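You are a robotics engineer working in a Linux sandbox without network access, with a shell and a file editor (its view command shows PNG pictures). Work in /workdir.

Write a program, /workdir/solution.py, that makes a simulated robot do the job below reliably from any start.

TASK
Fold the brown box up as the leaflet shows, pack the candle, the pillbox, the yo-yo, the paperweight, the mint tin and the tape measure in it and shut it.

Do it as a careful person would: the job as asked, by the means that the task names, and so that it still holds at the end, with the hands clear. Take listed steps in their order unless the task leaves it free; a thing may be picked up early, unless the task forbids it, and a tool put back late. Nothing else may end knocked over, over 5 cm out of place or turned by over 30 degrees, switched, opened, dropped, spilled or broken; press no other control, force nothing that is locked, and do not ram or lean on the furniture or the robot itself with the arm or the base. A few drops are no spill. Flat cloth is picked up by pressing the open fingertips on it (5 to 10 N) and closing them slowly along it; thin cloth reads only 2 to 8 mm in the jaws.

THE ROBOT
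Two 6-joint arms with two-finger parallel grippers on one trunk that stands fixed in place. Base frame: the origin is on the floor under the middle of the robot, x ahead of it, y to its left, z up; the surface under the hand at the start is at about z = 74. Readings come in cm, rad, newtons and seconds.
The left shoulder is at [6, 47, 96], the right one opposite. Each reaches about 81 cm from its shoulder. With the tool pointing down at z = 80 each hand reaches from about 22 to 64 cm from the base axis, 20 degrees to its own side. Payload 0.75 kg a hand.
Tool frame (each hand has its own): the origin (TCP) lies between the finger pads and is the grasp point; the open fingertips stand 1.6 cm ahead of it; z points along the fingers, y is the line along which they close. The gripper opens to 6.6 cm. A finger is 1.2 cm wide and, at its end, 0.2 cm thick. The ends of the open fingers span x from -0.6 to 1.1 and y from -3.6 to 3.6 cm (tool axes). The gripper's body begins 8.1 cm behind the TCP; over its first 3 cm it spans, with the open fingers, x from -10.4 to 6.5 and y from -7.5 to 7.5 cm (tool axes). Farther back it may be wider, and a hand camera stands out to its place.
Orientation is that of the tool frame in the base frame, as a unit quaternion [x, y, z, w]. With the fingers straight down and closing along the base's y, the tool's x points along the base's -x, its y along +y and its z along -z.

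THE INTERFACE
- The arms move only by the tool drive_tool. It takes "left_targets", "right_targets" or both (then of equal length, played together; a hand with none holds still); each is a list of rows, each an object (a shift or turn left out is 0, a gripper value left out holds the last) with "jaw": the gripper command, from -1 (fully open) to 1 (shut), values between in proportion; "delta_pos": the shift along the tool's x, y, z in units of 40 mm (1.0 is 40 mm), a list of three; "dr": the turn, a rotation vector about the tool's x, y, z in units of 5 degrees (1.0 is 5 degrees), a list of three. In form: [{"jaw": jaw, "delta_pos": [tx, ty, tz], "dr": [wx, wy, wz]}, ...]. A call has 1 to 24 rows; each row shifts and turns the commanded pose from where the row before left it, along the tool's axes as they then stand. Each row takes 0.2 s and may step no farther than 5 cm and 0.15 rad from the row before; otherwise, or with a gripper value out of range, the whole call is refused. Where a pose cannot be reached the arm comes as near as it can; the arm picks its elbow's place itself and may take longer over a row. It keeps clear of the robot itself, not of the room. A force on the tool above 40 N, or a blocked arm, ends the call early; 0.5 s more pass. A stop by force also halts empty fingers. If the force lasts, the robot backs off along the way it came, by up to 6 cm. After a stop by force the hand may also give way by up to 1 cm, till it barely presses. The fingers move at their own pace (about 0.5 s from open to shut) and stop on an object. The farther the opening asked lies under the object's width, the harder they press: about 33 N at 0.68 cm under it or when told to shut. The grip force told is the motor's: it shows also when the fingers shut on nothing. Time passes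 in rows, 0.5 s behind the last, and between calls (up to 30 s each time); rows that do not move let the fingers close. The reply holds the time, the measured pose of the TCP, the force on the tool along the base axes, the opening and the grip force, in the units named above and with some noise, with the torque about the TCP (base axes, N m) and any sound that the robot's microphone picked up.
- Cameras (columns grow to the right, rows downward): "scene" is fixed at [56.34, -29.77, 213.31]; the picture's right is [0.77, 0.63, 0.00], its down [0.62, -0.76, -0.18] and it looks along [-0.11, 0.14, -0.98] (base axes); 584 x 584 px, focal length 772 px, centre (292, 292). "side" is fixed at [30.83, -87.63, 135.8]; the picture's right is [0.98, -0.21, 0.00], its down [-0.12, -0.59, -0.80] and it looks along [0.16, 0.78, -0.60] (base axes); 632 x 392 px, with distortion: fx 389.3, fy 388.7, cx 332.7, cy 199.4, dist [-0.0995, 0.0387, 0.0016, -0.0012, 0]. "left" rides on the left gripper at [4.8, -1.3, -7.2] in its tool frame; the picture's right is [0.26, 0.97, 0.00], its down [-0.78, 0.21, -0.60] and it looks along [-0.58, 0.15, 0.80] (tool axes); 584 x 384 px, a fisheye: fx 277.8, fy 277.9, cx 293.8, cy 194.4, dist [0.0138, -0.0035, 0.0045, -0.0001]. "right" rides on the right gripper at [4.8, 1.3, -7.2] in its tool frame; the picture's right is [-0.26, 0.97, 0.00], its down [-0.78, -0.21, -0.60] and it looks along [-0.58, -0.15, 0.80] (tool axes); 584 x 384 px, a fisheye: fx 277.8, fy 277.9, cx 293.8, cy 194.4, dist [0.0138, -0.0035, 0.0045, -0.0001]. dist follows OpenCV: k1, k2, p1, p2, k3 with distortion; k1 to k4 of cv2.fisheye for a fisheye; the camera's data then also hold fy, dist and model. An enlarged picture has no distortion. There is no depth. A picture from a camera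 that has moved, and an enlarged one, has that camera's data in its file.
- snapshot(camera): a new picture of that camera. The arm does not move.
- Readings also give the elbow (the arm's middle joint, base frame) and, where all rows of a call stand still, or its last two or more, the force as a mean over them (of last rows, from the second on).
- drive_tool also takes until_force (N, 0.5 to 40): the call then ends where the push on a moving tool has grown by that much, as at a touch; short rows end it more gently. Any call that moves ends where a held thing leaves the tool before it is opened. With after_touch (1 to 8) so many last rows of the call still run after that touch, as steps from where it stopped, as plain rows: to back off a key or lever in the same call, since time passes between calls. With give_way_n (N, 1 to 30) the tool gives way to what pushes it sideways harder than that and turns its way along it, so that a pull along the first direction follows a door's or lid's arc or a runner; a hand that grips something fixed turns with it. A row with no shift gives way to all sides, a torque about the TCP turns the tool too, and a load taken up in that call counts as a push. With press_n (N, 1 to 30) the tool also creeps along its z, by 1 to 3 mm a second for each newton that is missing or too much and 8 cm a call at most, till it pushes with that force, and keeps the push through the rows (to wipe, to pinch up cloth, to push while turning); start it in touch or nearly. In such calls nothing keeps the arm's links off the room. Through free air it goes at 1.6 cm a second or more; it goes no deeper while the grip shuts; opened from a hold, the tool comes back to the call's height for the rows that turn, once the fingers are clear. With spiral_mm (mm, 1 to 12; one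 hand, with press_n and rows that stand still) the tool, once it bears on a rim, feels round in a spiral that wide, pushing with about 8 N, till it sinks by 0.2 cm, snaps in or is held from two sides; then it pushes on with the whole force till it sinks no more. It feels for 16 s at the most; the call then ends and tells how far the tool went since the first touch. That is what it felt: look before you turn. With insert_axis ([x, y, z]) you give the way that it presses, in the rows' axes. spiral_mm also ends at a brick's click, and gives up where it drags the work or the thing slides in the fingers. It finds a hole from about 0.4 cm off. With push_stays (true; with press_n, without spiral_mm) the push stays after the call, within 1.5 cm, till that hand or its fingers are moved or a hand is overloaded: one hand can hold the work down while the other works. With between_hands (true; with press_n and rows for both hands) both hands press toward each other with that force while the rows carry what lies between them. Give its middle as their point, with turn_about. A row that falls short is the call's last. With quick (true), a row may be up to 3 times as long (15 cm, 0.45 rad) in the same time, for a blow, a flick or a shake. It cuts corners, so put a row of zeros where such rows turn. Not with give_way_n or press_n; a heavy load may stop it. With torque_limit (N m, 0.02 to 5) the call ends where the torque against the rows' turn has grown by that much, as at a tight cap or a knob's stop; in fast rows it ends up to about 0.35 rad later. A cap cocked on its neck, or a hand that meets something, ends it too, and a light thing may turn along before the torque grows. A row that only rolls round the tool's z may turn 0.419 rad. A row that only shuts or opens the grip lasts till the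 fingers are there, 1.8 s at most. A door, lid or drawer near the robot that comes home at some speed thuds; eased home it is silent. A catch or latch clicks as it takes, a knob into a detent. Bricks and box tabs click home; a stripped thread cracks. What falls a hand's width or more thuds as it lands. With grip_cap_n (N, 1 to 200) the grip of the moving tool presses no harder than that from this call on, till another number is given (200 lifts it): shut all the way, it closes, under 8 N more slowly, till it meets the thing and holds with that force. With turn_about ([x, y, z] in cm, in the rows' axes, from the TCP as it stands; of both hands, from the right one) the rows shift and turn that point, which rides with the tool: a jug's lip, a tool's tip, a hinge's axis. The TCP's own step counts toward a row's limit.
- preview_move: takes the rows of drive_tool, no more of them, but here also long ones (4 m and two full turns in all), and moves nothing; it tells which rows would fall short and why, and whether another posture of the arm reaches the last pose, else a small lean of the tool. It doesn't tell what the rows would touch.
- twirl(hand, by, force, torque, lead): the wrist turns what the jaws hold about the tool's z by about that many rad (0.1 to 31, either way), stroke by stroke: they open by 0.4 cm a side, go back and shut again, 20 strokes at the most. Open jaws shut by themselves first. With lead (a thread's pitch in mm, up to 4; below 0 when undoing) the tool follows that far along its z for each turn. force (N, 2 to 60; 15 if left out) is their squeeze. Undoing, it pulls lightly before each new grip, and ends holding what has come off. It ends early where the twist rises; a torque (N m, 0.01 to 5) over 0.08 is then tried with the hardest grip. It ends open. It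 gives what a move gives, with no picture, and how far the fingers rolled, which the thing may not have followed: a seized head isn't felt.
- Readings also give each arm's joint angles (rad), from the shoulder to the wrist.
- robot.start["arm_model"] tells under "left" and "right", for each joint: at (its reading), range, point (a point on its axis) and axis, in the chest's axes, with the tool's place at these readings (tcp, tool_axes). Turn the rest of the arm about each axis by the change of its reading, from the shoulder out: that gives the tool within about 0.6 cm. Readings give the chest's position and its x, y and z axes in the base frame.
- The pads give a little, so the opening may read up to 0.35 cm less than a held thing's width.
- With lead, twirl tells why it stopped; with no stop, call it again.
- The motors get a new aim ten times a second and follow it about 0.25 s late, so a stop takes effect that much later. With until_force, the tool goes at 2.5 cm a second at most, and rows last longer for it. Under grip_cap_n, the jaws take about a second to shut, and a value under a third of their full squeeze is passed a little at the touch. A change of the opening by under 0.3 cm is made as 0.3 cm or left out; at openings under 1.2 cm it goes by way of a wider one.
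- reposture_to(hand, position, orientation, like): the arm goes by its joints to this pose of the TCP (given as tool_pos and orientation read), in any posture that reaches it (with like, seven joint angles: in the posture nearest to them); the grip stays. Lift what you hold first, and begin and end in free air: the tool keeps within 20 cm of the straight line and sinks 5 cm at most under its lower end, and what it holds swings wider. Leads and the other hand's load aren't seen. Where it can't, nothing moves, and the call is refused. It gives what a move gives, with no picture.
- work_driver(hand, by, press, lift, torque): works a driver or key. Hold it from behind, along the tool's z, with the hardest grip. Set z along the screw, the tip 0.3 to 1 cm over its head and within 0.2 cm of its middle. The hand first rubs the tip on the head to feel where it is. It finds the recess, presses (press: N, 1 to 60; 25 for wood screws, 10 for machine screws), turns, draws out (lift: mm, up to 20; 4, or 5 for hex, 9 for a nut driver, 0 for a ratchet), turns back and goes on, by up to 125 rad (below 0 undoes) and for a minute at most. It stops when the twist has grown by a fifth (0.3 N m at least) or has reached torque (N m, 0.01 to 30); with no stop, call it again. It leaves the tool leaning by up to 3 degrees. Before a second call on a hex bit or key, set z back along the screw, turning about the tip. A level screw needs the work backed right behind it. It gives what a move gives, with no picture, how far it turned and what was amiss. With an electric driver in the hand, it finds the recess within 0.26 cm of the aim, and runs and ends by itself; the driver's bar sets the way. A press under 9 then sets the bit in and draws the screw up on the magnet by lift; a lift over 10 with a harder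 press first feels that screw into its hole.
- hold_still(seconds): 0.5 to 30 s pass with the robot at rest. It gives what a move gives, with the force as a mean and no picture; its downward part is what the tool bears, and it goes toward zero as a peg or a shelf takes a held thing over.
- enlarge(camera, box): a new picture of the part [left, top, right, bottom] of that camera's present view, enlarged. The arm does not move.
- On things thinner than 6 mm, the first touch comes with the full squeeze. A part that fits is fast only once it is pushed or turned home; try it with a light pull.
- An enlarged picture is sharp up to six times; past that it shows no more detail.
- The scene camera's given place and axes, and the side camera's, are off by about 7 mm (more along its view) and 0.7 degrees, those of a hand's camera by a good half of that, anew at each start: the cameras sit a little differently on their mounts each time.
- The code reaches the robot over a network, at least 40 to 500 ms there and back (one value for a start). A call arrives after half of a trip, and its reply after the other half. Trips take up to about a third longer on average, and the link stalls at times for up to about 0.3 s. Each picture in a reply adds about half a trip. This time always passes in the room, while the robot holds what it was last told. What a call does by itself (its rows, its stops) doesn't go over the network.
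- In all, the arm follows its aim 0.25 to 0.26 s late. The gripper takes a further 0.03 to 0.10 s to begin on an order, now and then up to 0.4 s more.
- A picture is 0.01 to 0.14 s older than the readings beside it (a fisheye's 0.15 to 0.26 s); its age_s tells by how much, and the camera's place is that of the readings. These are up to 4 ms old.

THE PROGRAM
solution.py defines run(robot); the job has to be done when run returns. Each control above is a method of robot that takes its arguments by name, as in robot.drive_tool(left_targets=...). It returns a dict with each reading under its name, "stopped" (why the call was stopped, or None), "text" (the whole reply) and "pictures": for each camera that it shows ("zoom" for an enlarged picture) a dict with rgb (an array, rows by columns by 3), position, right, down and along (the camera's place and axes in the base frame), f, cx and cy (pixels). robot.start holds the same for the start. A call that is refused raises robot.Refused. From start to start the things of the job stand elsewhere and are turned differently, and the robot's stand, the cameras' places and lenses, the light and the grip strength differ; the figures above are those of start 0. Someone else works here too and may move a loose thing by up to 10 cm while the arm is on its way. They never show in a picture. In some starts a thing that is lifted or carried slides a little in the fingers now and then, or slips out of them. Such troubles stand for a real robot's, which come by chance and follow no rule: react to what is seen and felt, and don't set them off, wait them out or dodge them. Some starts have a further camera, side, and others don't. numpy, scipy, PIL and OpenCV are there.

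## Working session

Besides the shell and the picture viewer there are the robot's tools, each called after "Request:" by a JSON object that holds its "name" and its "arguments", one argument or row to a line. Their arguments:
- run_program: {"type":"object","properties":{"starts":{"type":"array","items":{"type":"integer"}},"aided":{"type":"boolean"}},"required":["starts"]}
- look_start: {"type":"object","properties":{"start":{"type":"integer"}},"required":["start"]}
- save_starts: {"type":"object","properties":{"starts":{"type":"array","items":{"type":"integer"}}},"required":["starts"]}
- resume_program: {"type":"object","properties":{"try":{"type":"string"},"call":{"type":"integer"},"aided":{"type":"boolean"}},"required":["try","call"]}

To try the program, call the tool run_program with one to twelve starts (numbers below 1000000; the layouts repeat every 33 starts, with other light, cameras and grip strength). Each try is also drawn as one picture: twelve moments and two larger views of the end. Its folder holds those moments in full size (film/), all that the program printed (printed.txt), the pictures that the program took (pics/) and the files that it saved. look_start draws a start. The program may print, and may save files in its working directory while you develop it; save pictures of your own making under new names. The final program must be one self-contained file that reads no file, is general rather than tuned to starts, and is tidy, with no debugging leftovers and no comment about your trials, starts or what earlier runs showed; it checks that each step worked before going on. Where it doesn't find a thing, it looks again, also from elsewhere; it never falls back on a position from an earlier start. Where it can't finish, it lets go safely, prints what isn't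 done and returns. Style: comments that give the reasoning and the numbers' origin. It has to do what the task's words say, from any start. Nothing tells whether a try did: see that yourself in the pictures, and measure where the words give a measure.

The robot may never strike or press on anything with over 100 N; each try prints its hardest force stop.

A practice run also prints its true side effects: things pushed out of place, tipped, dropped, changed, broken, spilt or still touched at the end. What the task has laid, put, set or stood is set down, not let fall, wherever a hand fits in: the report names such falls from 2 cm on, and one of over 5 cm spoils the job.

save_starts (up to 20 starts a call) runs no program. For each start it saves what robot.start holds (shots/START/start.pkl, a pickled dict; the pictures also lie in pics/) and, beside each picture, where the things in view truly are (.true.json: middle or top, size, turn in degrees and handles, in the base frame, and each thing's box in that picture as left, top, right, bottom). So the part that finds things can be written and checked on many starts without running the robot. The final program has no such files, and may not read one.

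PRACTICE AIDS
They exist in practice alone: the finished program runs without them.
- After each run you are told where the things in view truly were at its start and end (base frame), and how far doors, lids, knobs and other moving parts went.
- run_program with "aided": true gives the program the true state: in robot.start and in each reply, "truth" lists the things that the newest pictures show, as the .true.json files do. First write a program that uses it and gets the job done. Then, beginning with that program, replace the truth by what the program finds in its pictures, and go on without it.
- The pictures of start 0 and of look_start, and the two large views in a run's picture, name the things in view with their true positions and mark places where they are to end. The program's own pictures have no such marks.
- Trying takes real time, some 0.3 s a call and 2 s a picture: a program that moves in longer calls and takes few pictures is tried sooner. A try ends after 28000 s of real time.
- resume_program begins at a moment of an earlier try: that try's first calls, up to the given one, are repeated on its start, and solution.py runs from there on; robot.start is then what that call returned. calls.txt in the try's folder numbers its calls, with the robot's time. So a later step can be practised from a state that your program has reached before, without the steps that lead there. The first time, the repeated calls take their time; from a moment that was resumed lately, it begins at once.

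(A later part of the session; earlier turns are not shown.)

View /workdir/w/m.png

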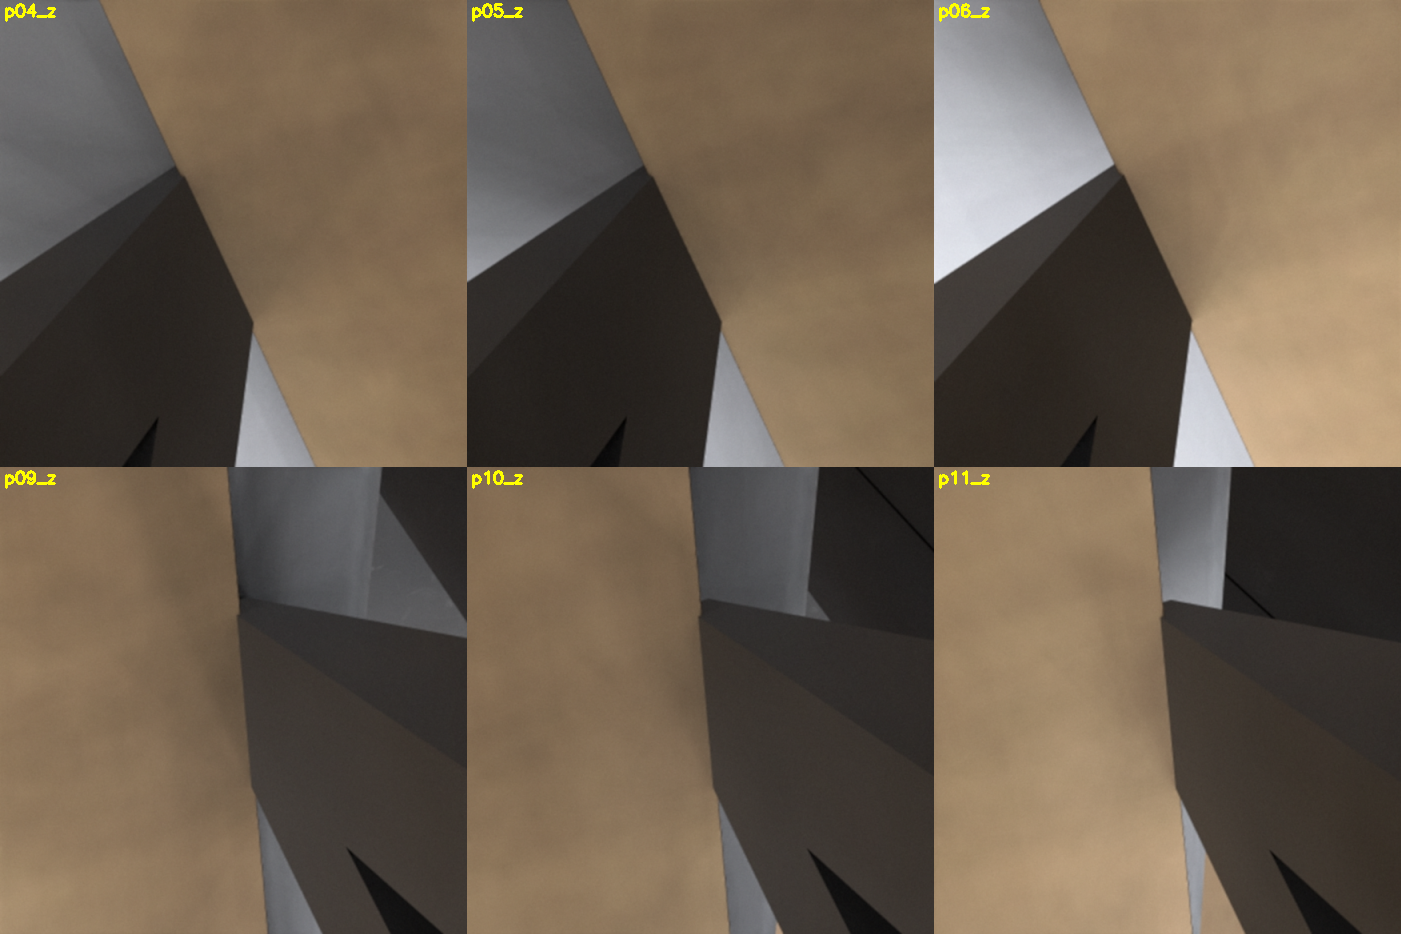

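```bash
cd /workdir && ls -la . w runs
```

```text
.:
total 52
drwxr-xr-x  7 agent agent  4096 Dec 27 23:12 .
drwxr-xr-x 22 root  root   4096 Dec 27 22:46 ..
drwxr-xr-x  2 agent agent  4096 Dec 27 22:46 pics
drwxr-xr-x 21 agent agent  4096 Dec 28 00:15 runs
drwxr-xr-x 22 agent agent  4096 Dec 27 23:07 shots
-rw-r--r--  1 agent agent 20199 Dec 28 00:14 solution.py
drwxr-xr-x  3 agent agent  4096 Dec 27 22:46 start0
drwxr-xr-x  2 agent agent  4096 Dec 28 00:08 w

runs:
total 84
drwxr-xr-x 21 agent agent 4096 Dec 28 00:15 .
drwxr-xr-x  7 agent agent 4096 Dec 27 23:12 ..
drwxr-xr-x  4 agent agent 4096 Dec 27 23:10 002_start0
drwxr-xr-x  4 agent agent 4096 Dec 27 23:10 003_start7
drwxr-xr-x  4 agent agent 4096 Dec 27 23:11 004_start0
drwxr-xr-x  4 agent agent 4096 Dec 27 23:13 005_start0
drwxr-xr-x  4 agent agent 4096 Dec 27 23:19 006_start0
drwxr-xr-x  4 agent agent 4096 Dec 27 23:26 007_start0
drwxr-xr-x  4 agent agent 4096 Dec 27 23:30 008_start0
drwxr-xr-x  4 agent agent 4096 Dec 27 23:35 009_start0
drwxr-xr-x  4 agent agent 4096 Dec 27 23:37 010_start0
drwxr-xr-x  4 agent agent 4096 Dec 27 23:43 011_start0
drwxr-xr-x  4 agent agent 4096 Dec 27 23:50 012_start0
drwxr-xr-x  4 agent agent 4096 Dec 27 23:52 013_start0
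drwxr-xr-x  4 agent agent 4096 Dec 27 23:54 014_start0
drwxr-xr-x  4 agent agent 4096 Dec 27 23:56 015_start0
drwxr-xr-x  4 agent agent 4096 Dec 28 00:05 016_start0
drwxr-xr-x  4 agent agent 4096 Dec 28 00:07 017_start0
drwxr-xr-x  4 agent agent 4096 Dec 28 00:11 018_start0
drwxr-xr-x  4 agent agent 4096 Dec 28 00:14 019_start0
drwxr-xr-x  4 agent agent 4096 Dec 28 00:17 020_start0

w:
total 8204
drwxr-xr-x 2 agent agent    4096 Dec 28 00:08 .
drwxr-xr-x 7 agent agent    4096 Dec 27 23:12 ..
-rw-r--r-- 1 agent agent 1675689 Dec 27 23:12 blank.png
-rw-r--r-- 1 agent agent    2164 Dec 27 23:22 cal1.py
-rw-r--r-- 1 agent agent     773 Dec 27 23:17 e1.py
-rw-r--r-- 1 agent agent    1591 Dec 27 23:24 e2.py
-rw-r--r-- 1 agent agent    1299 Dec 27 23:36 e3.py
-rw-r--r-- 1 agent agent    1364 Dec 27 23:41 e4.py
-rw-r--r-- 1 agent agent    1188 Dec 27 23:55 e5.py
-rw-r--r-- 1 agent agent    1576 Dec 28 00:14 e6.py
-rw-r--r-- 1 agent agent    1200 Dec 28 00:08 e7.py
-rw-r--r-- 1 agent agent  121527 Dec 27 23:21 fit1.pkl
-rw-r--r-- 1 agent agent    3060 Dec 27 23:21 fit1.py
-rw-r--r-- 1 agent agent    1232 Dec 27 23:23 fr1.py
-rw-r--r-- 1 agent agent    1508 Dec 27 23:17 kin.py
-rwxr-xr-x 1 agent agent     234 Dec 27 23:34 last.sh
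-rw-r--r-- 1 agent agent    2399 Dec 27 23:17 lib0.py
-rw-r--r-- 1 agent agent    8001 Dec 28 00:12 lib1.py
-rw-r--r-- 1 agent agent 1233649 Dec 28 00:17 m.png
-rw-r--r-- 1 agent agent 5243258 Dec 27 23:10 m2.png
-rw-r--r-- 1 agent agent    1082 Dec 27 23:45 map.py
-rwxr-xr-x 1 agent agent      87 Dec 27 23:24 mk.sh
-rw-r--r-- 1 agent agent     840 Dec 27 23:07 mont.py
-rw-r--r-- 1 agent agent    2321 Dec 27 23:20 outl.py
-rw-r--r-- 1 agent agent     893 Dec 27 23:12 rect0.py
-rw-r--r-- 1 agent agent    1111 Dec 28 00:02 t1.py
-rw-r--r-- 1 agent agent    1016 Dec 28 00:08 t2.py
-rw-r--r-- 1 agent agent    4410 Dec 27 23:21 vis0.py
-rw-r--r-- 1 agent agent    2059 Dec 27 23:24 vis1.py
-rw-r--r-- 1 agent agent    2645 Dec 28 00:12 x.py
```

```bash
cd /workdir && cat w/kin.py w/lib1.py
```

```text
import numpy as np
from scipy.spatial.transform import Rotation as Rot
def rx(a): c,s=np.cos(a),np.sin(a); return np.array([[1,0,0],[0,c,-s],[0,s,c]])
def ry(a): c,s=np.cos(a),np.sin(a); return np.array([[c,0,s],[0,1,0],[-s,0,c]])
def rz(a): c,s=np.cos(a),np.sin(a); return np.array([[c,-s,0],[s,c,0],[0,0,1]])
SG={'right':1,'left':-1}
LIM=np.array([[-3.05,3.05],[-1.815,1.2217],[.035,3.1],[-3.05,3.05],[-1.83,2.199],[-3.05,3.05]])
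def chain(h,q):
    s=SG[h]; p=np.array([6,-47.*s,96]); R=rz(s*q[0]); P=[p];A=[np.array([0,0,s])]
    P.append(p);A.append(R[:,1]); R=R@ry(q[1]); p=p+R@[6,0,30]
    P.append(p);A.append(R[:,1]); R=R@ry(q[2]); p=p+R@[0,0,30]
    P.append(p);A.append(s*R[:,2]); R=R@rz(s*q[3])
    P.append(p);A.append(R[:,1]); R=R@ry(q[4])
    P.append(p);A.append(s*R[:,2]); R=R@rz(s*q[5]); p=p+R@[0,0,19.97]
    return p,R,np.array(P),np.array(A)
def fk(h,q): return chain(h,q)[:2]
def jac(h,q):
    p,R,P,A=chain(h,q); return np.r_[np.cross(A,p-P).T,A.T]
def ik(h,p,R):
    s=SG[h]; w=p-R[:,2]*19.97-[6,-47.*s,96]; a=np.arctan2(w[1],w[0]); r=np.hypot(w[0],w[1]); d=np.hypot(r,w[2]); L=np.hypot(6,30)
    if d>L+30: return None
    el=np.arccos((d*d-L*L-900)/(2*L*30)); up=np.arctan2(r,w[2])-np.arctan2(30*np.sin(el),L+30*np.cos(el)); o=np.arctan2(6,30)
    q1=up-o; q2=el+o; M=(rz(a)@ry(q1+q2)).T@R
    q4=np.arccos(np.clip(M[2,2],-1,1)); q3=np.arctan2(M[1,2],M[0,2]); q5=np.arctan2(M[2,1],-M[2,0])
    return np.array([s*a,q1,q2,s*q3,q4,s*q5])
def six(q): return np.array(q)[[0,1,3,4,5,6]]
import pickle
from scipy.optimize import least_squares
np.set_printoptions(precision=2,suppress=True,linewidth=200)
DOWN=np.diag([-1.,1,-1]); V=lambda *a: np.array(a,float)
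def rotv(v): return Rot.from_rotvec(v).as_matrix()
def logm(R): return Rot.from_matrix(R).as_rotvec()
def unit(v): v=np.array(v,float); return v/np.linalg.norm(v)
def tool(z,y):
    z=unit(z); y=np.array(y,float); y=unit(y-z*(y@z)); return np.c_[np.cross(y,z),y,z]
def grav(h,q):
    p,R,P,A=chain(h,q); g=np.array([0,0,-9.81])
    masses=[(.8,P[1]+(P[2]-P[1])*.7,1),(.32,P[2]+(P[4]-P[2])*.35,2),(.41,P[2]+(P[4]-P[2])*.85,3),(.12,P[4]+R[:,2]*4.5,4),(.6,P[4]+R@[-1.2,0,9.5],5)]
    return np.array([sum(A[i]@np.cross((c-P[i])/100,m*g) for m,c,j in masses if j>=i) for i in range(6)])
def band(h,q):
    g=grav(h,q)
    mid=V(-.5,-3-2.6*(g[1]-6.6),-1,0,0,0)/1000; half=V(2,12.5,6,4,3,5)/1000
    return mid,half
SOFT=V(6,2.5,2.5,10,14,40)/1000
def reach_ok(h,p,R,m=.05):
    q=ik(h,p,R); return q is not None and (q>LIM[:,0]+m).all() and (q<LIM[:,1]-m).all() and q[2]>.4
class Rob:
    def __init__(s,robot,state=None):
        s.robot=robot; s.r=robot.start; s.log=[]; s.truth={}; s.pics=[]; s.views=[]; s.said=set(); s.push={h:np.zeros(3) for h in SG}
        s.cmd={h:s.meas(h) for h in SG}; s.jaw={h:None for h in SG}
        s.off={h:np.zeros(6) for h in SG}; s.mount={h:np.zeros(6) for h in SG}; s.box=np.zeros(4); s.way={h:np.zeros(6) for h in SG}; s.bias={h:np.zeros(6) for h in SG}
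        s.goal={h:s.pose(h) for h in SG}; s.ncall=0
        if state: s.__dict__.update(state)
        s.see(robot.start)
    def mark(s,name):
        st={k:getattr(s,k) for k in ('cmd','jaw','off','mount','box','way','bias','goal','views','truth','ncall')}
        pickle.dump(st,open(f'state_{name}.pkl','wb')); print('MARK',name,s.ncall)
    def see(s,r):
        for x in r.get('truth',[]): s.truth[x['name']]=x
    def meas(s,h): return np.array(s.r[h+'_tool_pos']),Rot.from_quat(s.r[h+'_orientation']).as_matrix()
    def q(s,h): return six(s.r[h+'_joint angles'])
    def pose(s,h):
        q=s.q(h); p,R=fk(h,q+s.off[h]); return p+s.meas(h)[0]-fk(h,q)[0],R
    def Rb(s): return rz(s.box[3])
    def W(s,p,R=None):
        P=s.box[:3]+s.Rb()@np.array(p,float); return P if R is None else (P,s.Rb()@R)
    def B(s,p): return s.Rb().T@(p-s.box[:3])
    def truebox(s):
        t=s.truth['brown box']; return V(*t['centre'][:2],74,np.radians((t['yaw']+360)%360-180))
    def rows(s,h,poses):
        out=[]; qd=ik(h,*s.goal[h])
        for P,Q,*jaw in poses:
            q=ik(h,P,Q)
            if q is None: raise ValueError(f'{h} cannot reach {P}')
            if qd is not None: s.way[h]=np.clip(s.way[h]+(q-qd)/.002,-1,1)
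            qd=q; s.goal[h]=(P,Q); mid,half=band(h,q)
            P,Q=fk(h,q-s.off[h]+mid+half*s.way[h]+s.bias[h]+SOFT*(jac(h,q)[:3].T@s.push[h])/100); p,R=s.cmd[h]
            row={'delta_pos':list(R.T@(P-p)/4),'dr':list(logm(R.T@Q)/np.radians(5))}
            if jaw: s.jaw[h]=jaw[0]
            if s.jaw[h] is not None: row['jaw']=float(s.jaw[h])
            out.append(row); s.cmd[h]=(P,Q)
        return out
    def play(s,paths,**kw):
        n=len(next(iter(paths.values())))
        for i in range(0,n,24):
            s.r=s.robot.drive_tool(**{h+'_targets':s.rows(h,v[i:i+24]) for h,v in paths.items()},**kw); s.see(s.r); s.ncall+=1
            s.log.append(dict(cmd=dict(s.cmd),goal=dict(s.goal),r={k:v for k,v in s.r.items() if k not in('truth','pictures')}))
            for l in s.r['text'].split('\n'):
                if l.strip() and not l.startswith(('left_','right_','time_s','chest','left joints','right joints')) and l not in s.said: print('  !',l[:230]); s.said.add(l if 'click' not in l and 'thud' not in l else '')
            if 'out of reach' in s.r['text']: raise ValueError('short')
            if s.r['stopped']:
                print('STOP',s.r['stopped'])
                for h in paths: s.cmd[h]=s.meas(h); s.goal[h]=s.pose(h); s.push[h]=np.zeros(3)
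                return False
        return True
    def move(s,goals,step=2.5,turn=.09,still=0,**kw):
        n=1
        for h,(P,Q) in goals.items():
            p,R=s.goal[h]; n=max(n,int(np.ceil(np.linalg.norm(P-p)/step)),int(np.ceil(np.linalg.norm(logm(R.T@Q))/turn)))
        paths={}
        for h,(P,Q) in goals.items():
            p,R=s.goal[h]; w=logm(R.T@Q)
            paths[h]=[(p+(np.array(P)-p)*k/n,R@rotv(w*k/n)) for k in list(range(1,n+1))+[n]*still]
        return s.play(paths,**kw)
    def jmove(s,goals,**kw):
        paths={}; n=1; qs={h:(ik(h,*s.goal[h]),ik(h,*g)) for h,g in goals.items()}
        for a,b in qs.values(): n=max(n,int(np.ceil(abs(b-a)[:3].sum()/.045)),int(np.ceil(abs(b-a).sum()/.11)))
        return s.play({h:[fk(h,a+(b-a)*k/n) for k in range(1,n+1)] for h,(a,b) in qs.items()},**kw)
    def press(s,h,N,n=2):
        F0=s.push[h]; ok=True
        s.push[h]=V(0,0,-N); return s.play({h:[s.goal[h]]*n})
    def err(s,h): return s.pose(h)[0]-s.goal[h][0]
    def settle(s,hands,tol=.08,n=5):
        for _ in range(n):
            todo=[h for h in hands if np.linalg.norm(s.err(h))>tol]
            if not todo: break
            for h in todo:
                e=ik(h,*s.goal[h])-ik(h,*s.pose(h)); big=abs(e)>V(1,1,1,3,3,6)/1000
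                rev=big&(np.sign(e)!=np.sign(s.way[h]))
                s.way[h][rev]=np.sign(e[rev])*.6
                s.bias[h]+=np.where(big&~rev,e,0)
            s.play({h:[s.goal[h]] for h in todo})
    def grip(s,h,width,**kw):
        s.jaw[h]=float(np.clip(1-2*width/6.6,-1,1)); s.play({h:[s.goal[h]]*3},**kw)
    def pic(s,cam,box=None,tag=''):
        r=s.robot.snapshot(camera=cam) if box is None else s.robot.enlarge(camera=cam,box=[int(b) for b in box])
        s.see(r); p=r['pictures'][cam if box is None else 'zoom']; s.ncall+=1
        s.pics.append(dict(cam=cam,tag=tag,p=p,box=s.box.copy(),off=dict(s.off),mount=dict(s.mount),r={k:v for k,v in s.r.items() if k not in('truth','pictures')},truth=dict(s.truth)))
        if tag: cv2.imwrite(f'p{len(s.pics):02d}_{tag}.png',p['rgb'][...,::-1])
        return p
    def zoom(s,cam,P,cm=12,tag='z'):
        c=Cam(s.cams[cam]); uv=c.project(P); r=max(cm/2*c.f/np.linalg.norm(P-c.pos),20); h,w=c.img.shape[:2]
        return s.pic(cam,[max(0,uv[0]-r*w/h),max(0,uv[1]-r),min(w,uv[0]+r*w/h),min(h,uv[1]+r)],tag)
    def save(s): pickle.dump(dict(log=s.log,pics=s.pics),open('log.pkl','wb'))
    def angles(s): return {n[10:].replace('right ','-').replace('left ','+'):x['now'] for n,x in s.truth.items() if 'now' in x and abs(x['now'])>.5}
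    def tell(s,tag,h):
        t=s.truth['brown box']
        print(tag,'goal',s.B(s.goal[h][0]),'err',s.Rb().T@s.err(h),'F',s.r[h+'_ft_force'],'w',s.r[h+'_width'],s.r[h+'_finger_force'],s.angles(),t['centre'],t['yaw'],t.get('tilt'))
    # calibration
    def campose(s,h,q,cp,cR,off,mount):
        p0,R0=fk(h,q); p,R=fk(h,q+off); return p+R@(R0.T@(cp-p0)+mount[:3]),R@rotv(mount[3:])@R0.T@cR
    def look_flat(s,h):
        cam=Cam(s.pic(h)); q=s.q(h); pos,R=s.campose(h,q,cam.pos,cam.R,s.off[h],s.mount[h])
        pos,R,n,med,C=fit_flat(cam,s.B(pos),s.Rb().T@R)
        if n>60 and med<.4: s.views.append((h,q,cam.pos,cam.R,pos,R,np.linalg.cholesky(np.linalg.inv(C+np.diag([.06**2]*3+[.004**2]*3))).T))
        return n,med
    def calibrate(s):
        b0=s.box.copy()
        def unpack(x): return {'right':x[:6],'left':x[6:12]},{'right':x[12:18],'left':x[18:24]},x[24:]
        def res(x):
            off,mount,box=unpack(x); Rb=rz(box[3]); o=[]
            for h,q,cp,cR,pos,R,Wt in s.views:
                p,Q=s.campose(h,q,cp,cR,off[h],mount[h]); o.append(Wt@np.r_[Rb.T@(p-box[:3])-pos,logm(Rb.T@Q@R.T)])
            return np.r_[np.ravel(o),x[:12]/np.tile([.015,.015,.015,.04,.04,.04],2),x[12:24]/np.tile([.7,.7,.7,.01,.01,.01],2),(box-b0)/[2,2,.02,.05]]
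        r=least_squares(res,np.r_[s.off['right'],s.off['left'],s.mount['right'],s.mount['left'],s.box]); s.off,s.mount,s.box=unpack(r.x)
        return np.sqrt(np.mean(r.fun[:-28]**2))
```

```bash
cd /workdir && cat w/vis0.py w/vis1.py w/x.py w/e6.py w/e5.py w/mk.sh w/last.sh w/mont.py
```

```text
import cv2
from scipy.ndimage import map_coordinates
CARD=.3
# name: parent, hinge point, hinge axis, half outline
def _mirror(pts): return [(-x,y) for x,y in pts[::-1]]
def _sym(pts): return pts+_mirror(pts)
def make_panels():
    P={}
    P['floor']=(None,None,None,_sym([(10.15,-8.65),(10.15,8.65)]))
    P['front']=('floor',(0,8.65),(1,0),_sym([(10.2,8.65),(10.33,9.25),(10.33,13.2)]))
    P['top']=('front',(0,13.16),(1,0),_sym([(9.92,13.16),(9.92,13.83)]))
    P['inner']=('top',(0,13.83),(1,0),_sym([(9.92,13.83),(9.62,18.12),(7.37,18.12),(7.18,18.43),(4.08,18.43),(3.88,18.12)]))
    P['back']=('floor',(0,-8.65),(-1,0),_sym([(10.19,-13.3),(10.19,-8.65)]))
    P['lid']=('back',(0,-13.22),(-1,0),_sym([(9.83,-29.58),(9.83,-13.22)]))
    P['tuck']=('lid',(0,-29.5),(-1,0),_sym([(8.08,-33.24),(9.28,-29.5)]))
    for s,t in((1,'+'),(-1,'-')):
        f=(lambda p:p) if s>0 else _mirror
        P['side'+t]=('floor',(10.15*s,0),(0,-s),f([(10.15,-8.43),(14.7,-8.43),(14.7,8.39),(10.15,8.39)]))
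        P['fear'+t]=('side'+t,(0,8.3),(1,0),f([(10.52,8.3),(14.51,8.3),(14.51,12.2),(13.52,14.17),(10.52,14.17)]))
        P['bear'+t]=('side'+t,(0,-8.3),(-1,0),f([(10.52,-8.3),(10.52,-13.63),(13.52,-13.63),(14.51,-11.62),(14.51,-8.3)]))
        P['wing'+t]=('lid',(9.66*s,0),(0,-s),f([(9.66,-13.8),(9.66,-28.95),(13.45,-27.45),(13.45,-17.93),(12.47,-16.05),(11.52,-14.78),(10.61,-14.08)]))
    return P
PANELS=make_panels()
SLOTS=[[(3.83,7.73),(3.83,8.2),(7.47,8.2),(7.47,7.73)],[(-7.47,7.73),(-7.47,8.2),(-3.83,8.2),(-3.83,7.73)]]
def panel_frames(ang):
    F={}
    for n,(par,pt,ax,_) in PANELS.items():
        if par is None: F[n]=(np.eye(3),np.zeros(3)); continue
        c=np.array([*pt,CARD/2]); R=rotv(np.array([*ax,0.])*np.radians(ang.get(n,0.))); R0,t0=F[par]
        F[n]=(R0@R,t0+R0@(c-R@c))
    return F
def inside(poly,xy,margin=0):
    poly=np.asarray(poly); a=poly; b=np.roll(poly,-1,0); x=xy[:,None,0]; y=xy[:,None,1]
    c=((a[:,1]>y)!=(b[:,1]>y))&(x<(b[:,0]-a[:,0])*(y-a[:,1])/(b[:,1]-a[:,1]+1e-12)+a[:,0])
    return c.sum(1)%2==1
def edge_samples(step=.4):
    out=[]
    for n,(par,pt,ax,poly) in PANELS.items():
        for pl in [poly]+(SLOTS if n=='floor' else []):
            pl=np.array(pl,float)
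            for a,b in zip(pl,np.roll(pl,-1,0)):
                L=np.linalg.norm(b-a)
                if L<.4: continue
                t=(b-a)/L; nr=np.array([t[1],-t[0]]); k=max(1,int((L-.3)/step))
                for u in (np.arange(k)+.5)/k:
                    p=a+t*(.15+u*(L-.3))
                    joined=any(inside(PANELS[m][3],(p+nr*.06)[None])[0] for m in PANELS if m!=n)
                    out.append((n,p,t,nr,joined))
    return dict(panel=np.array([o[0] for o in out]),p=np.array([o[1] for o in out]),t=np.array([o[2] for o in out]),n=np.array([o[3] for o in out]),crease=np.array([o[4] for o in out]))
EDGES=edge_samples()
class Cam:
    def __init__(s,p):
        s.img=np.asarray(p['rgb']); s.pos=np.array(p['position'],float)
        u,_,v=np.linalg.svd(np.c_[p['right'],p['down'],p['along']]); s.R=u@v
        s.f=p['f']; s.fy=p.get('fy',s.f); s.cx=p['cx']; s.cy=p['cy']; s.model=p.get('model'); s.k=np.array(p.get('dist',[0]*5),float)
    def pix(s,X):
        x,y,z=X[...,0],X[...,1],X[...,2]
        if s.model=='fisheye':
            r=np.hypot(x,y)+1e-9; t=np.arctan2(r,z); t2=t*t; k=s.k
            d=t*(1+t2*(k[0]+t2*(k[1]+t2*(k[2]+t2*k[3]))))/r; a,b=x*d,y*d
        else:
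            z=np.maximum(z,1e-3); a,b=x/z,y/z
            if s.model:
                k=s.k; r2=np.minimum(a*a+b*b,2); d=1+r2*(k[0]+r2*(k[1]+r2*k[4]))
                a,b=a*d+2*k[2]*a*b+k[3]*(r2+2*a*a),b*d+k[2]*(r2+2*b*b)+2*k[3]*a*b
        return np.stack([s.f*a+s.cx-.5,s.fy*b+s.cy-.5],-1)
    def project(s,P,pos=None,R=None):
        return s.pix((np.asarray(P)-(s.pos if pos is None else pos))@(s.R if R is None else R))
    def ray(s,uv):
        uv=np.asarray(uv,float); a=(uv[...,0]+.5-s.cx)/s.f; b=(uv[...,1]+.5-s.cy)/s.fy
        if s.model=='fisheye':
            d=np.hypot(a,b)+1e-9; t=d.copy(); k=s.k
            for _ in range(6): t2=t*t; t=d/(1+t2*(k[0]+t2*(k[1]+t2*(k[2]+t2*k[3]))))
            return np.stack([np.sin(t)*a/d,np.sin(t)*b/d,np.cos(t)],-1)
        X=np.stack([a,b,np.ones_like(a)],-1)
        if s.model:
            for _ in range(8):
                e=(uv-s.pix(X))/[s.f,s.fy]; X[...,:2]+=e
        return X/np.linalg.norm(X,axis=-1,keepdims=True)
def fit_flat(cam,pos,R,dbg=None):
    img=cam.img.astype(np.float32); B=cv2.GaussianBlur(img[...,0]-img[...,2],(0,0),.8); G=img.mean(2)
    dark=cv2.morphologyEx((cv2.GaussianBlur(G,(0,0),1)<55).astype(np.uint8),cv2.MORPH_OPEN,np.ones((7,7),np.uint8)); dark=cv2.dilate(dark,np.ones((9,9),np.uint8))
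    m=~EDGES['crease']; P=np.c_[EDGES['p'][m],np.full(m.sum(),CARD)]; T=np.c_[EDGES['t'][m],np.zeros(m.sum())]; N=np.c_[EDGES['n'][m],np.zeros(m.sum())]
    h,w=B.shape; p0,R0=pos,R
    for rad in (40,40,30,20,14,9,6,4,3,3,3):
        uv=cam.project(P,pos,R); t=cam.project(P+T*.01,pos,R)-uv; t/=np.linalg.norm(t,axis=1)[:,None]; n=np.c_[-t[:,1],t[:,0]]
        n*=np.sign(((cam.project(P+N*.01,pos,R)-uv)*n).sum(1))[:,None]
        ok=(uv[:,0]>2)&(uv[:,0]<w-3)&(uv[:,1]>2)&(uv[:,1]<h-3)&(((P-pos)@R)[:,2]>0)
        ds=np.arange(-rad-1,rad+1.1,.5); S=(uv[:,None]+n[:,None]*ds[None,:,None]).astype(np.float32)
        pr=cv2.remap(B,S[...,0],S[...,1],cv2.INTER_LINEAR,borderMode=cv2.BORDER_REPLICATE); dk=cv2.remap(dark,S[...,0],S[...,1],cv2.INTER_NEAREST,borderValue=1)
        g=(pr[:,:-4]-pr[:,4:])*(dk[:,2:-2]==0); d=ds[2:-2]
        k=(np.minimum(g,25)*np.exp(-.5*(d/rad)**2)+g*.1).argmax(1); i=np.arange(len(k))
        ww=np.clip(g-g[i,k][:,None]*.5,0,None)*(abs(d[None]-d[k][:,None])<=2.5); off=(ww*d).sum(1)/(ww.sum(1)+1e-9); ok&=(g[i,k]>10)&(dk[i,k]==0)&(dk[i,k+4]==0)
        tgt=uv+n*off[:,None]
        for _ in range(3):
            f=lambda x:((cam.project(P[ok],pos+x[:3],rotv(x[3:])@R)-tgt[ok])*n[ok]).sum(1)
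            r=f(np.zeros(6)); J=np.array([(f(e*1e-4)-r)/1e-4 for e in np.eye(6)]).T; sg=max(.4,rad/6); W=1/(1+(r/sg)**2)/sg**2/4
            Pr=np.diag([1,1,1,200,200,200.]); H=J.T@(J*W[:,None])+Pr
            x=-np.linalg.solve(H,J.T@(W*r)+Pr@np.r_[pos-p0,logm(R@R0.T)]); pos=pos+x[:3]; R=rotv(x[3:])@R
    if dbg is not None:
        for u,o in zip(cam.project(P,pos,R),ok): cv2.circle(dbg,(int(u[0]*16),int(u[1]*16)),12,(0,255,0) if o else (0,0,255),-1,shift=4)
    return pos,R,(abs(r)<1).sum(),np.median(abs(r)),np.linalg.inv(H)
UP=V(0,0,1); rad=np.radians; TIP=1.77
def load(robot,path):
    b=Rob(robot,pickle.load(open('/workdir/runs/'+path,'rb'))); b.cams=pickle.load(open('/workdir/shots/0/start.pkl','rb'))['pictures']; return b
def relocate(b,h,tag=''):
    cam=Cam(b.pic(h,tag=tag)); pos0,R0=b.campose(h,b.q(h),cam.pos,cam.R,b.off[h],b.mount[h])
    t=b.truebox(); Rt=rz(t[3])
    pos,R,n,med,C=fit_flat(cam,Rt.T@(pos0-t[:3]),Rt.T@R0)
    p,Q=b.pose(h); tip=p+Q[:,2]*1.6; tv=pos+R@R0.T@(tip-pos0); M=R0@R.T; yaw=np.arctan2(M[1,0]-M[0,1],M[0,0]+M[1,1])
    b.box=np.r_[tip-rz(yaw)@tv,yaw]; b.tb=b.B(t[:3]); print('reloc',n,round(med,2),b.box[:3]-t[:3],np.degrees(yaw).round(1))
def retrue(b):
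    b.box=b.truebox()+V(-.22,-.07,0,0); b.tb=b.B(b.truebox()[:3])
def jw(w): return float(np.clip(1-2*w/6.6,-1,1))
def ppose(b,I,o,phi,w,sg,jaw=None):
    phi=rad(phi); u=o*np.cos(phi)+UP*np.sin(phi); z=o*np.sin(phi)-UP*np.cos(phi)
    return b.W(I+u*w/2-z*TIP,tool(z,sg*u))+(() if jaw is None else (jw(jaw),))
def inner_tip(b,h,sg):
    p,R=b.pose(h); return b.B(p+R@V(0,-sg*b.r[h+'_width']/2,TIP))
def sweep(b,h,I,o,sg,a0,a1,w0,w1,jaw=None,turn=5,**kw):
    n=int(max(abs(a1-a0)/turn,abs(w1-w0)/.5,1)+.99)
    return b.play({h:[ppose(b,I,o,a0+(a1-a0)*k/n,w0+(w1-w0)*k/n,sg,w0+(w1-w0)*k/n if jaw is None else jaw) for k in range(1,n+1)]},**kw)
def brief(b,h,sg,tag):
    t=b.truth['brown box']; print(tag,'tip',inner_tip(b,h,sg),'Fz',b.r[h+'_ft_force'][2],'w',b.r[h+'_width'],b.r[h+'_finger_force'],b.angles(),b.B(V(*t['centre']))[:2])
def gpose(b,C,o,th,r,sg,shift=0,jaw=None):
    t=rad(th); e=o*np.cos(t)+UP*np.sin(t); u=o*np.sin(t)-UP*np.cos(t)
    return b.W(C+e*(r+TIP)-u*shift,tool(-e,sg*u))+(() if jaw is None else (jw(jaw),))
def groll(b,h,C,o,r,sg,a0,a1,turn=5,**kw):
    n=int(abs(a1-a0)/turn+.99) or 1
    return b.play({h:[gpose(b,C,o,a0+(a1-a0)*k/n,r,sg) for k in range(1,n+1)]},**kw)
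def drag(b,h,at,new,N=12):
    b.jaw[h]=-1; pose=lambda z:b.W(V(*at,z+TIP),DOWN)
    b.jmove({h:pose(3)}); b.move({h:pose(.3)},step=1); b.press(h,N); b.box=new.copy(); b.move({h:pose(.3)},step=1,turn=.04); b.tell('dragged',h); b.press(h,0); b.move({h:pose(3)})
def tips(b,h,sg):
    p,R=b.pose(h); w=b.r[h+'_width']; return [b.B(p+R@V(0,k*sg*w/2,TIP)) for k in(-1,1)]
def tt(b,h,sg,o,C,tag):
    i,e=tips(b,h,sg); t=b.B(b.truebox()[:3])-b.tb
    return f"{tag} in({(i-C)@o:.2f},{i[2]:.2f}) out({(e-C)@o:.2f},{e[2]:.2f}) box{t@o:.1f} F{b.r[h+'_ft_force'][2]:.0f} f{b.r[h+'_finger_force']}"
def opose(b,E,o,phi,w,sg,jaw=None):
    return ppose(b,E-(o*np.cos(rad(phi))+UP*np.sin(rad(phi)))*w,o,phi,w,sg,jaw)
def ang(b,name): return b.truth.get('brown box '+name,{}).get('now')
def study(b,h,name,C,o,r,sg,inset,cap,N,pics=()):
    w1=r+inset; w=min(w1+1.2,6.6); b.jaw[h]=jw(w); E=C+o*(r+.45)-UP*.3; L=[]
    b.jmove({h:opose(b,E+UP*5,o,-6,w,sg)},grip_cap_n=200); relocate(b,h); b.pic('scene')
    b.move({h:opose(b,E+UP*.6,o,-6,w,sg)}); b.settle([h])
    b.move({h:opose(b,E-UP*.1,o,-6,w,sg)},step=.4); L.append(tt(b,h,sg,o,C,'touch'))
    a0=-np.degrees(.3/w)-.5; b.push[h]=-UP*N; b.move({h:opose(b,E,o,a0,w,sg)},still=1)
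    b.grip(h,0,grip_cap_n=cap); L.append(tt(b,h,sg,o,C,'grip')); w1=b.r[h+'_width']
    I=E-o*(w1+w)/2+UP*.3; w=w1
    for a in (-2.7,-2,-1,1,4,8,13,19,26,34,42):
        ok=b.play({h:[ppose(b,I+UP*.2*np.sin(rad(max(a,0))),o,a,w,sg,0)]*2}); L.append(tt(b,h,sg,o,C,f'{a}: {ang(b,name)}'))
        if a in pics:
            cam=Cam(b.cams[h]); P=b.r; p0=np.array(b.robot0[h+'_tool_pos']); R0=Rot.from_quat(b.robot0[h+'_orientation']).as_matrix()
            uv=cam.project(p0+R0@(V(0,sg*w/2,1.7)-b.mount[h][:3])); b.pic(h,[uv[0]-30,uv[1]-22,uv[0]+30,uv[1]+18],'z')
        if not ok or b.r[h+'_width']<r-.7: break
    else: sweep(b,h,I+UP*.2,o,sg,a,20,w,w,0)
    b.push[h]=UP*0; b.grip(h,min(6.6,r+inset+.5)); b.move({h:(b.goal[h][0]+UP*6,b.goal[h][1])}); b.goal[h]=b.pose(h); print(name,'\n '.join(L),'rest',ang(b,name))
def run(robot):
    b=load(robot,'019_start0/state_drag.pkl'); h='right'; b.pic('scene'); b.robot0=pickle.load(open('/workdir/shots/0/start.pkl','rb'))
    study(b,h,'left side',V(10.15,0,.3),V(1,0,0),4.55,-1,.9,10,18,(-2.7,1,8))
    study(b,h,'right side',V(-10.15,0,.3),V(-1,0,0),4.55,1,.9,15,22,(-2.7,1,8))
def run(robot):
    b=load(robot,'007_start0/state_cal.pkl'); h='right'; b.r=robot.start
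    b.cmd[h]=b.meas(h); b.goal[h]=b.pose(h); b.pic('scene'); b.box=b.truebox(); print(b.angles())
    o=V(-1,0,0); sg=1; C=V(-10.15,0,.15); b.jaw[h]=1-2*4.5/6.6
    b.jmove({h:gpose(b,C,o,68,6,sg,-1.5)})
    b.move({h:gpose(b,C,o,68,1.5,sg,-1.5)},step=1); b.tell('under',h); b.zoom('side',b.W(V(-9,0,2)),16,'a')
    for k in range(1,4):
        b.play({h:[gpose(b,C,o,68,1.5,sg,-1.5*(1-j/9),4.5*(1-j/9)) for j in range(3*k-2,3*k+1)]},grip_cap_n=200); b.tell('close',h)
    b.grip(h,0); b.tell('grip',h)
    a=68
    for top in (70,90,110,125,140):
        groll(b,h,C,o,1.5,sg,a,top); b.tell(f'top{top}',h); m=b.angles()['-side']
        if top in(90,140): b.zoom('side',b.W(V(-8,0,2)),16,'a')
        a=max(68,m*.55); groll(b,h,C,o,1.5,sg,top,a); b.play({h:[gpose(b,C,o,a,1.5,sg,-1.5*j/6,4.5*j/6) for j in range(1,7)]}); print('   rest',b.angles()); b.box=b.truebox()
        if top<140: b.play({h:[gpose(b,C,o,a,1.5,sg,-1.5*j/6,4.5*j/6) for j in range(5,-1,-1)]}); b.grip(h,0)
    b.r=robot.hold_still(seconds=20); b.see(b.r); print(b.angles()); b.zoom('side',b.W(V(-8,0,2)),16,'a'); b.mark('s1')
#!/bin/bash
cd /workdir; cat w/kin.py w/lib1.py w/vis0.py w/vis1.py "$@" > solution.py
#!/bin/bash
cd /workdir; d=$(ls -d runs/* | tail -1); date; echo $d; tail -1 $d/calls.txt; ls $d/p*_*.png >/dev/null 2>&1 && python3 w/mont.py w/m.png ${1:-3} ${2:-.8} $d/p*_*.png; cat $d/printed.txt | cut -c1-260 | head -n -${3:-14}
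import sys, cv2, numpy as np
def mont(files, out, cols, scale=1.0, labels=None):
    ims=[cv2.imread(f) if isinstance(f,str) else f for f in files]
    ims=[i if i is not None else np.zeros((10,10,3),np.uint8) for i in ims]
    ims=[cv2.resize(i,None,fx=scale,fy=scale,interpolation=cv2.INTER_AREA if scale<1 else cv2.INTER_CUBIC) for i in ims]
    h=max(i.shape[0] for i in ims); w=max(i.shape[1] for i in ims)
    rows=(len(ims)+cols-1)//cols
    M=np.zeros((rows*h,cols*w,3),np.uint8)
    for k,i in enumerate(ims):
        r,c=divmod(k,cols); M[r*h:r*h+i.shape[0],c*w:c*w+i.shape[1]]=i
        if labels: cv2.putText(M,str(labels[k]),(c*w+4,r*h+16),0,0.55,(0,255,255),2)
    cv2.imwrite(out,M)
if __name__=='__main__':
    fs=sys.argv[4:]
    mont(fs,sys.argv[1],int(sys.argv[2]),float(sys.argv[3]),[f.split('/')[-1][:-4] for f in fs])
```

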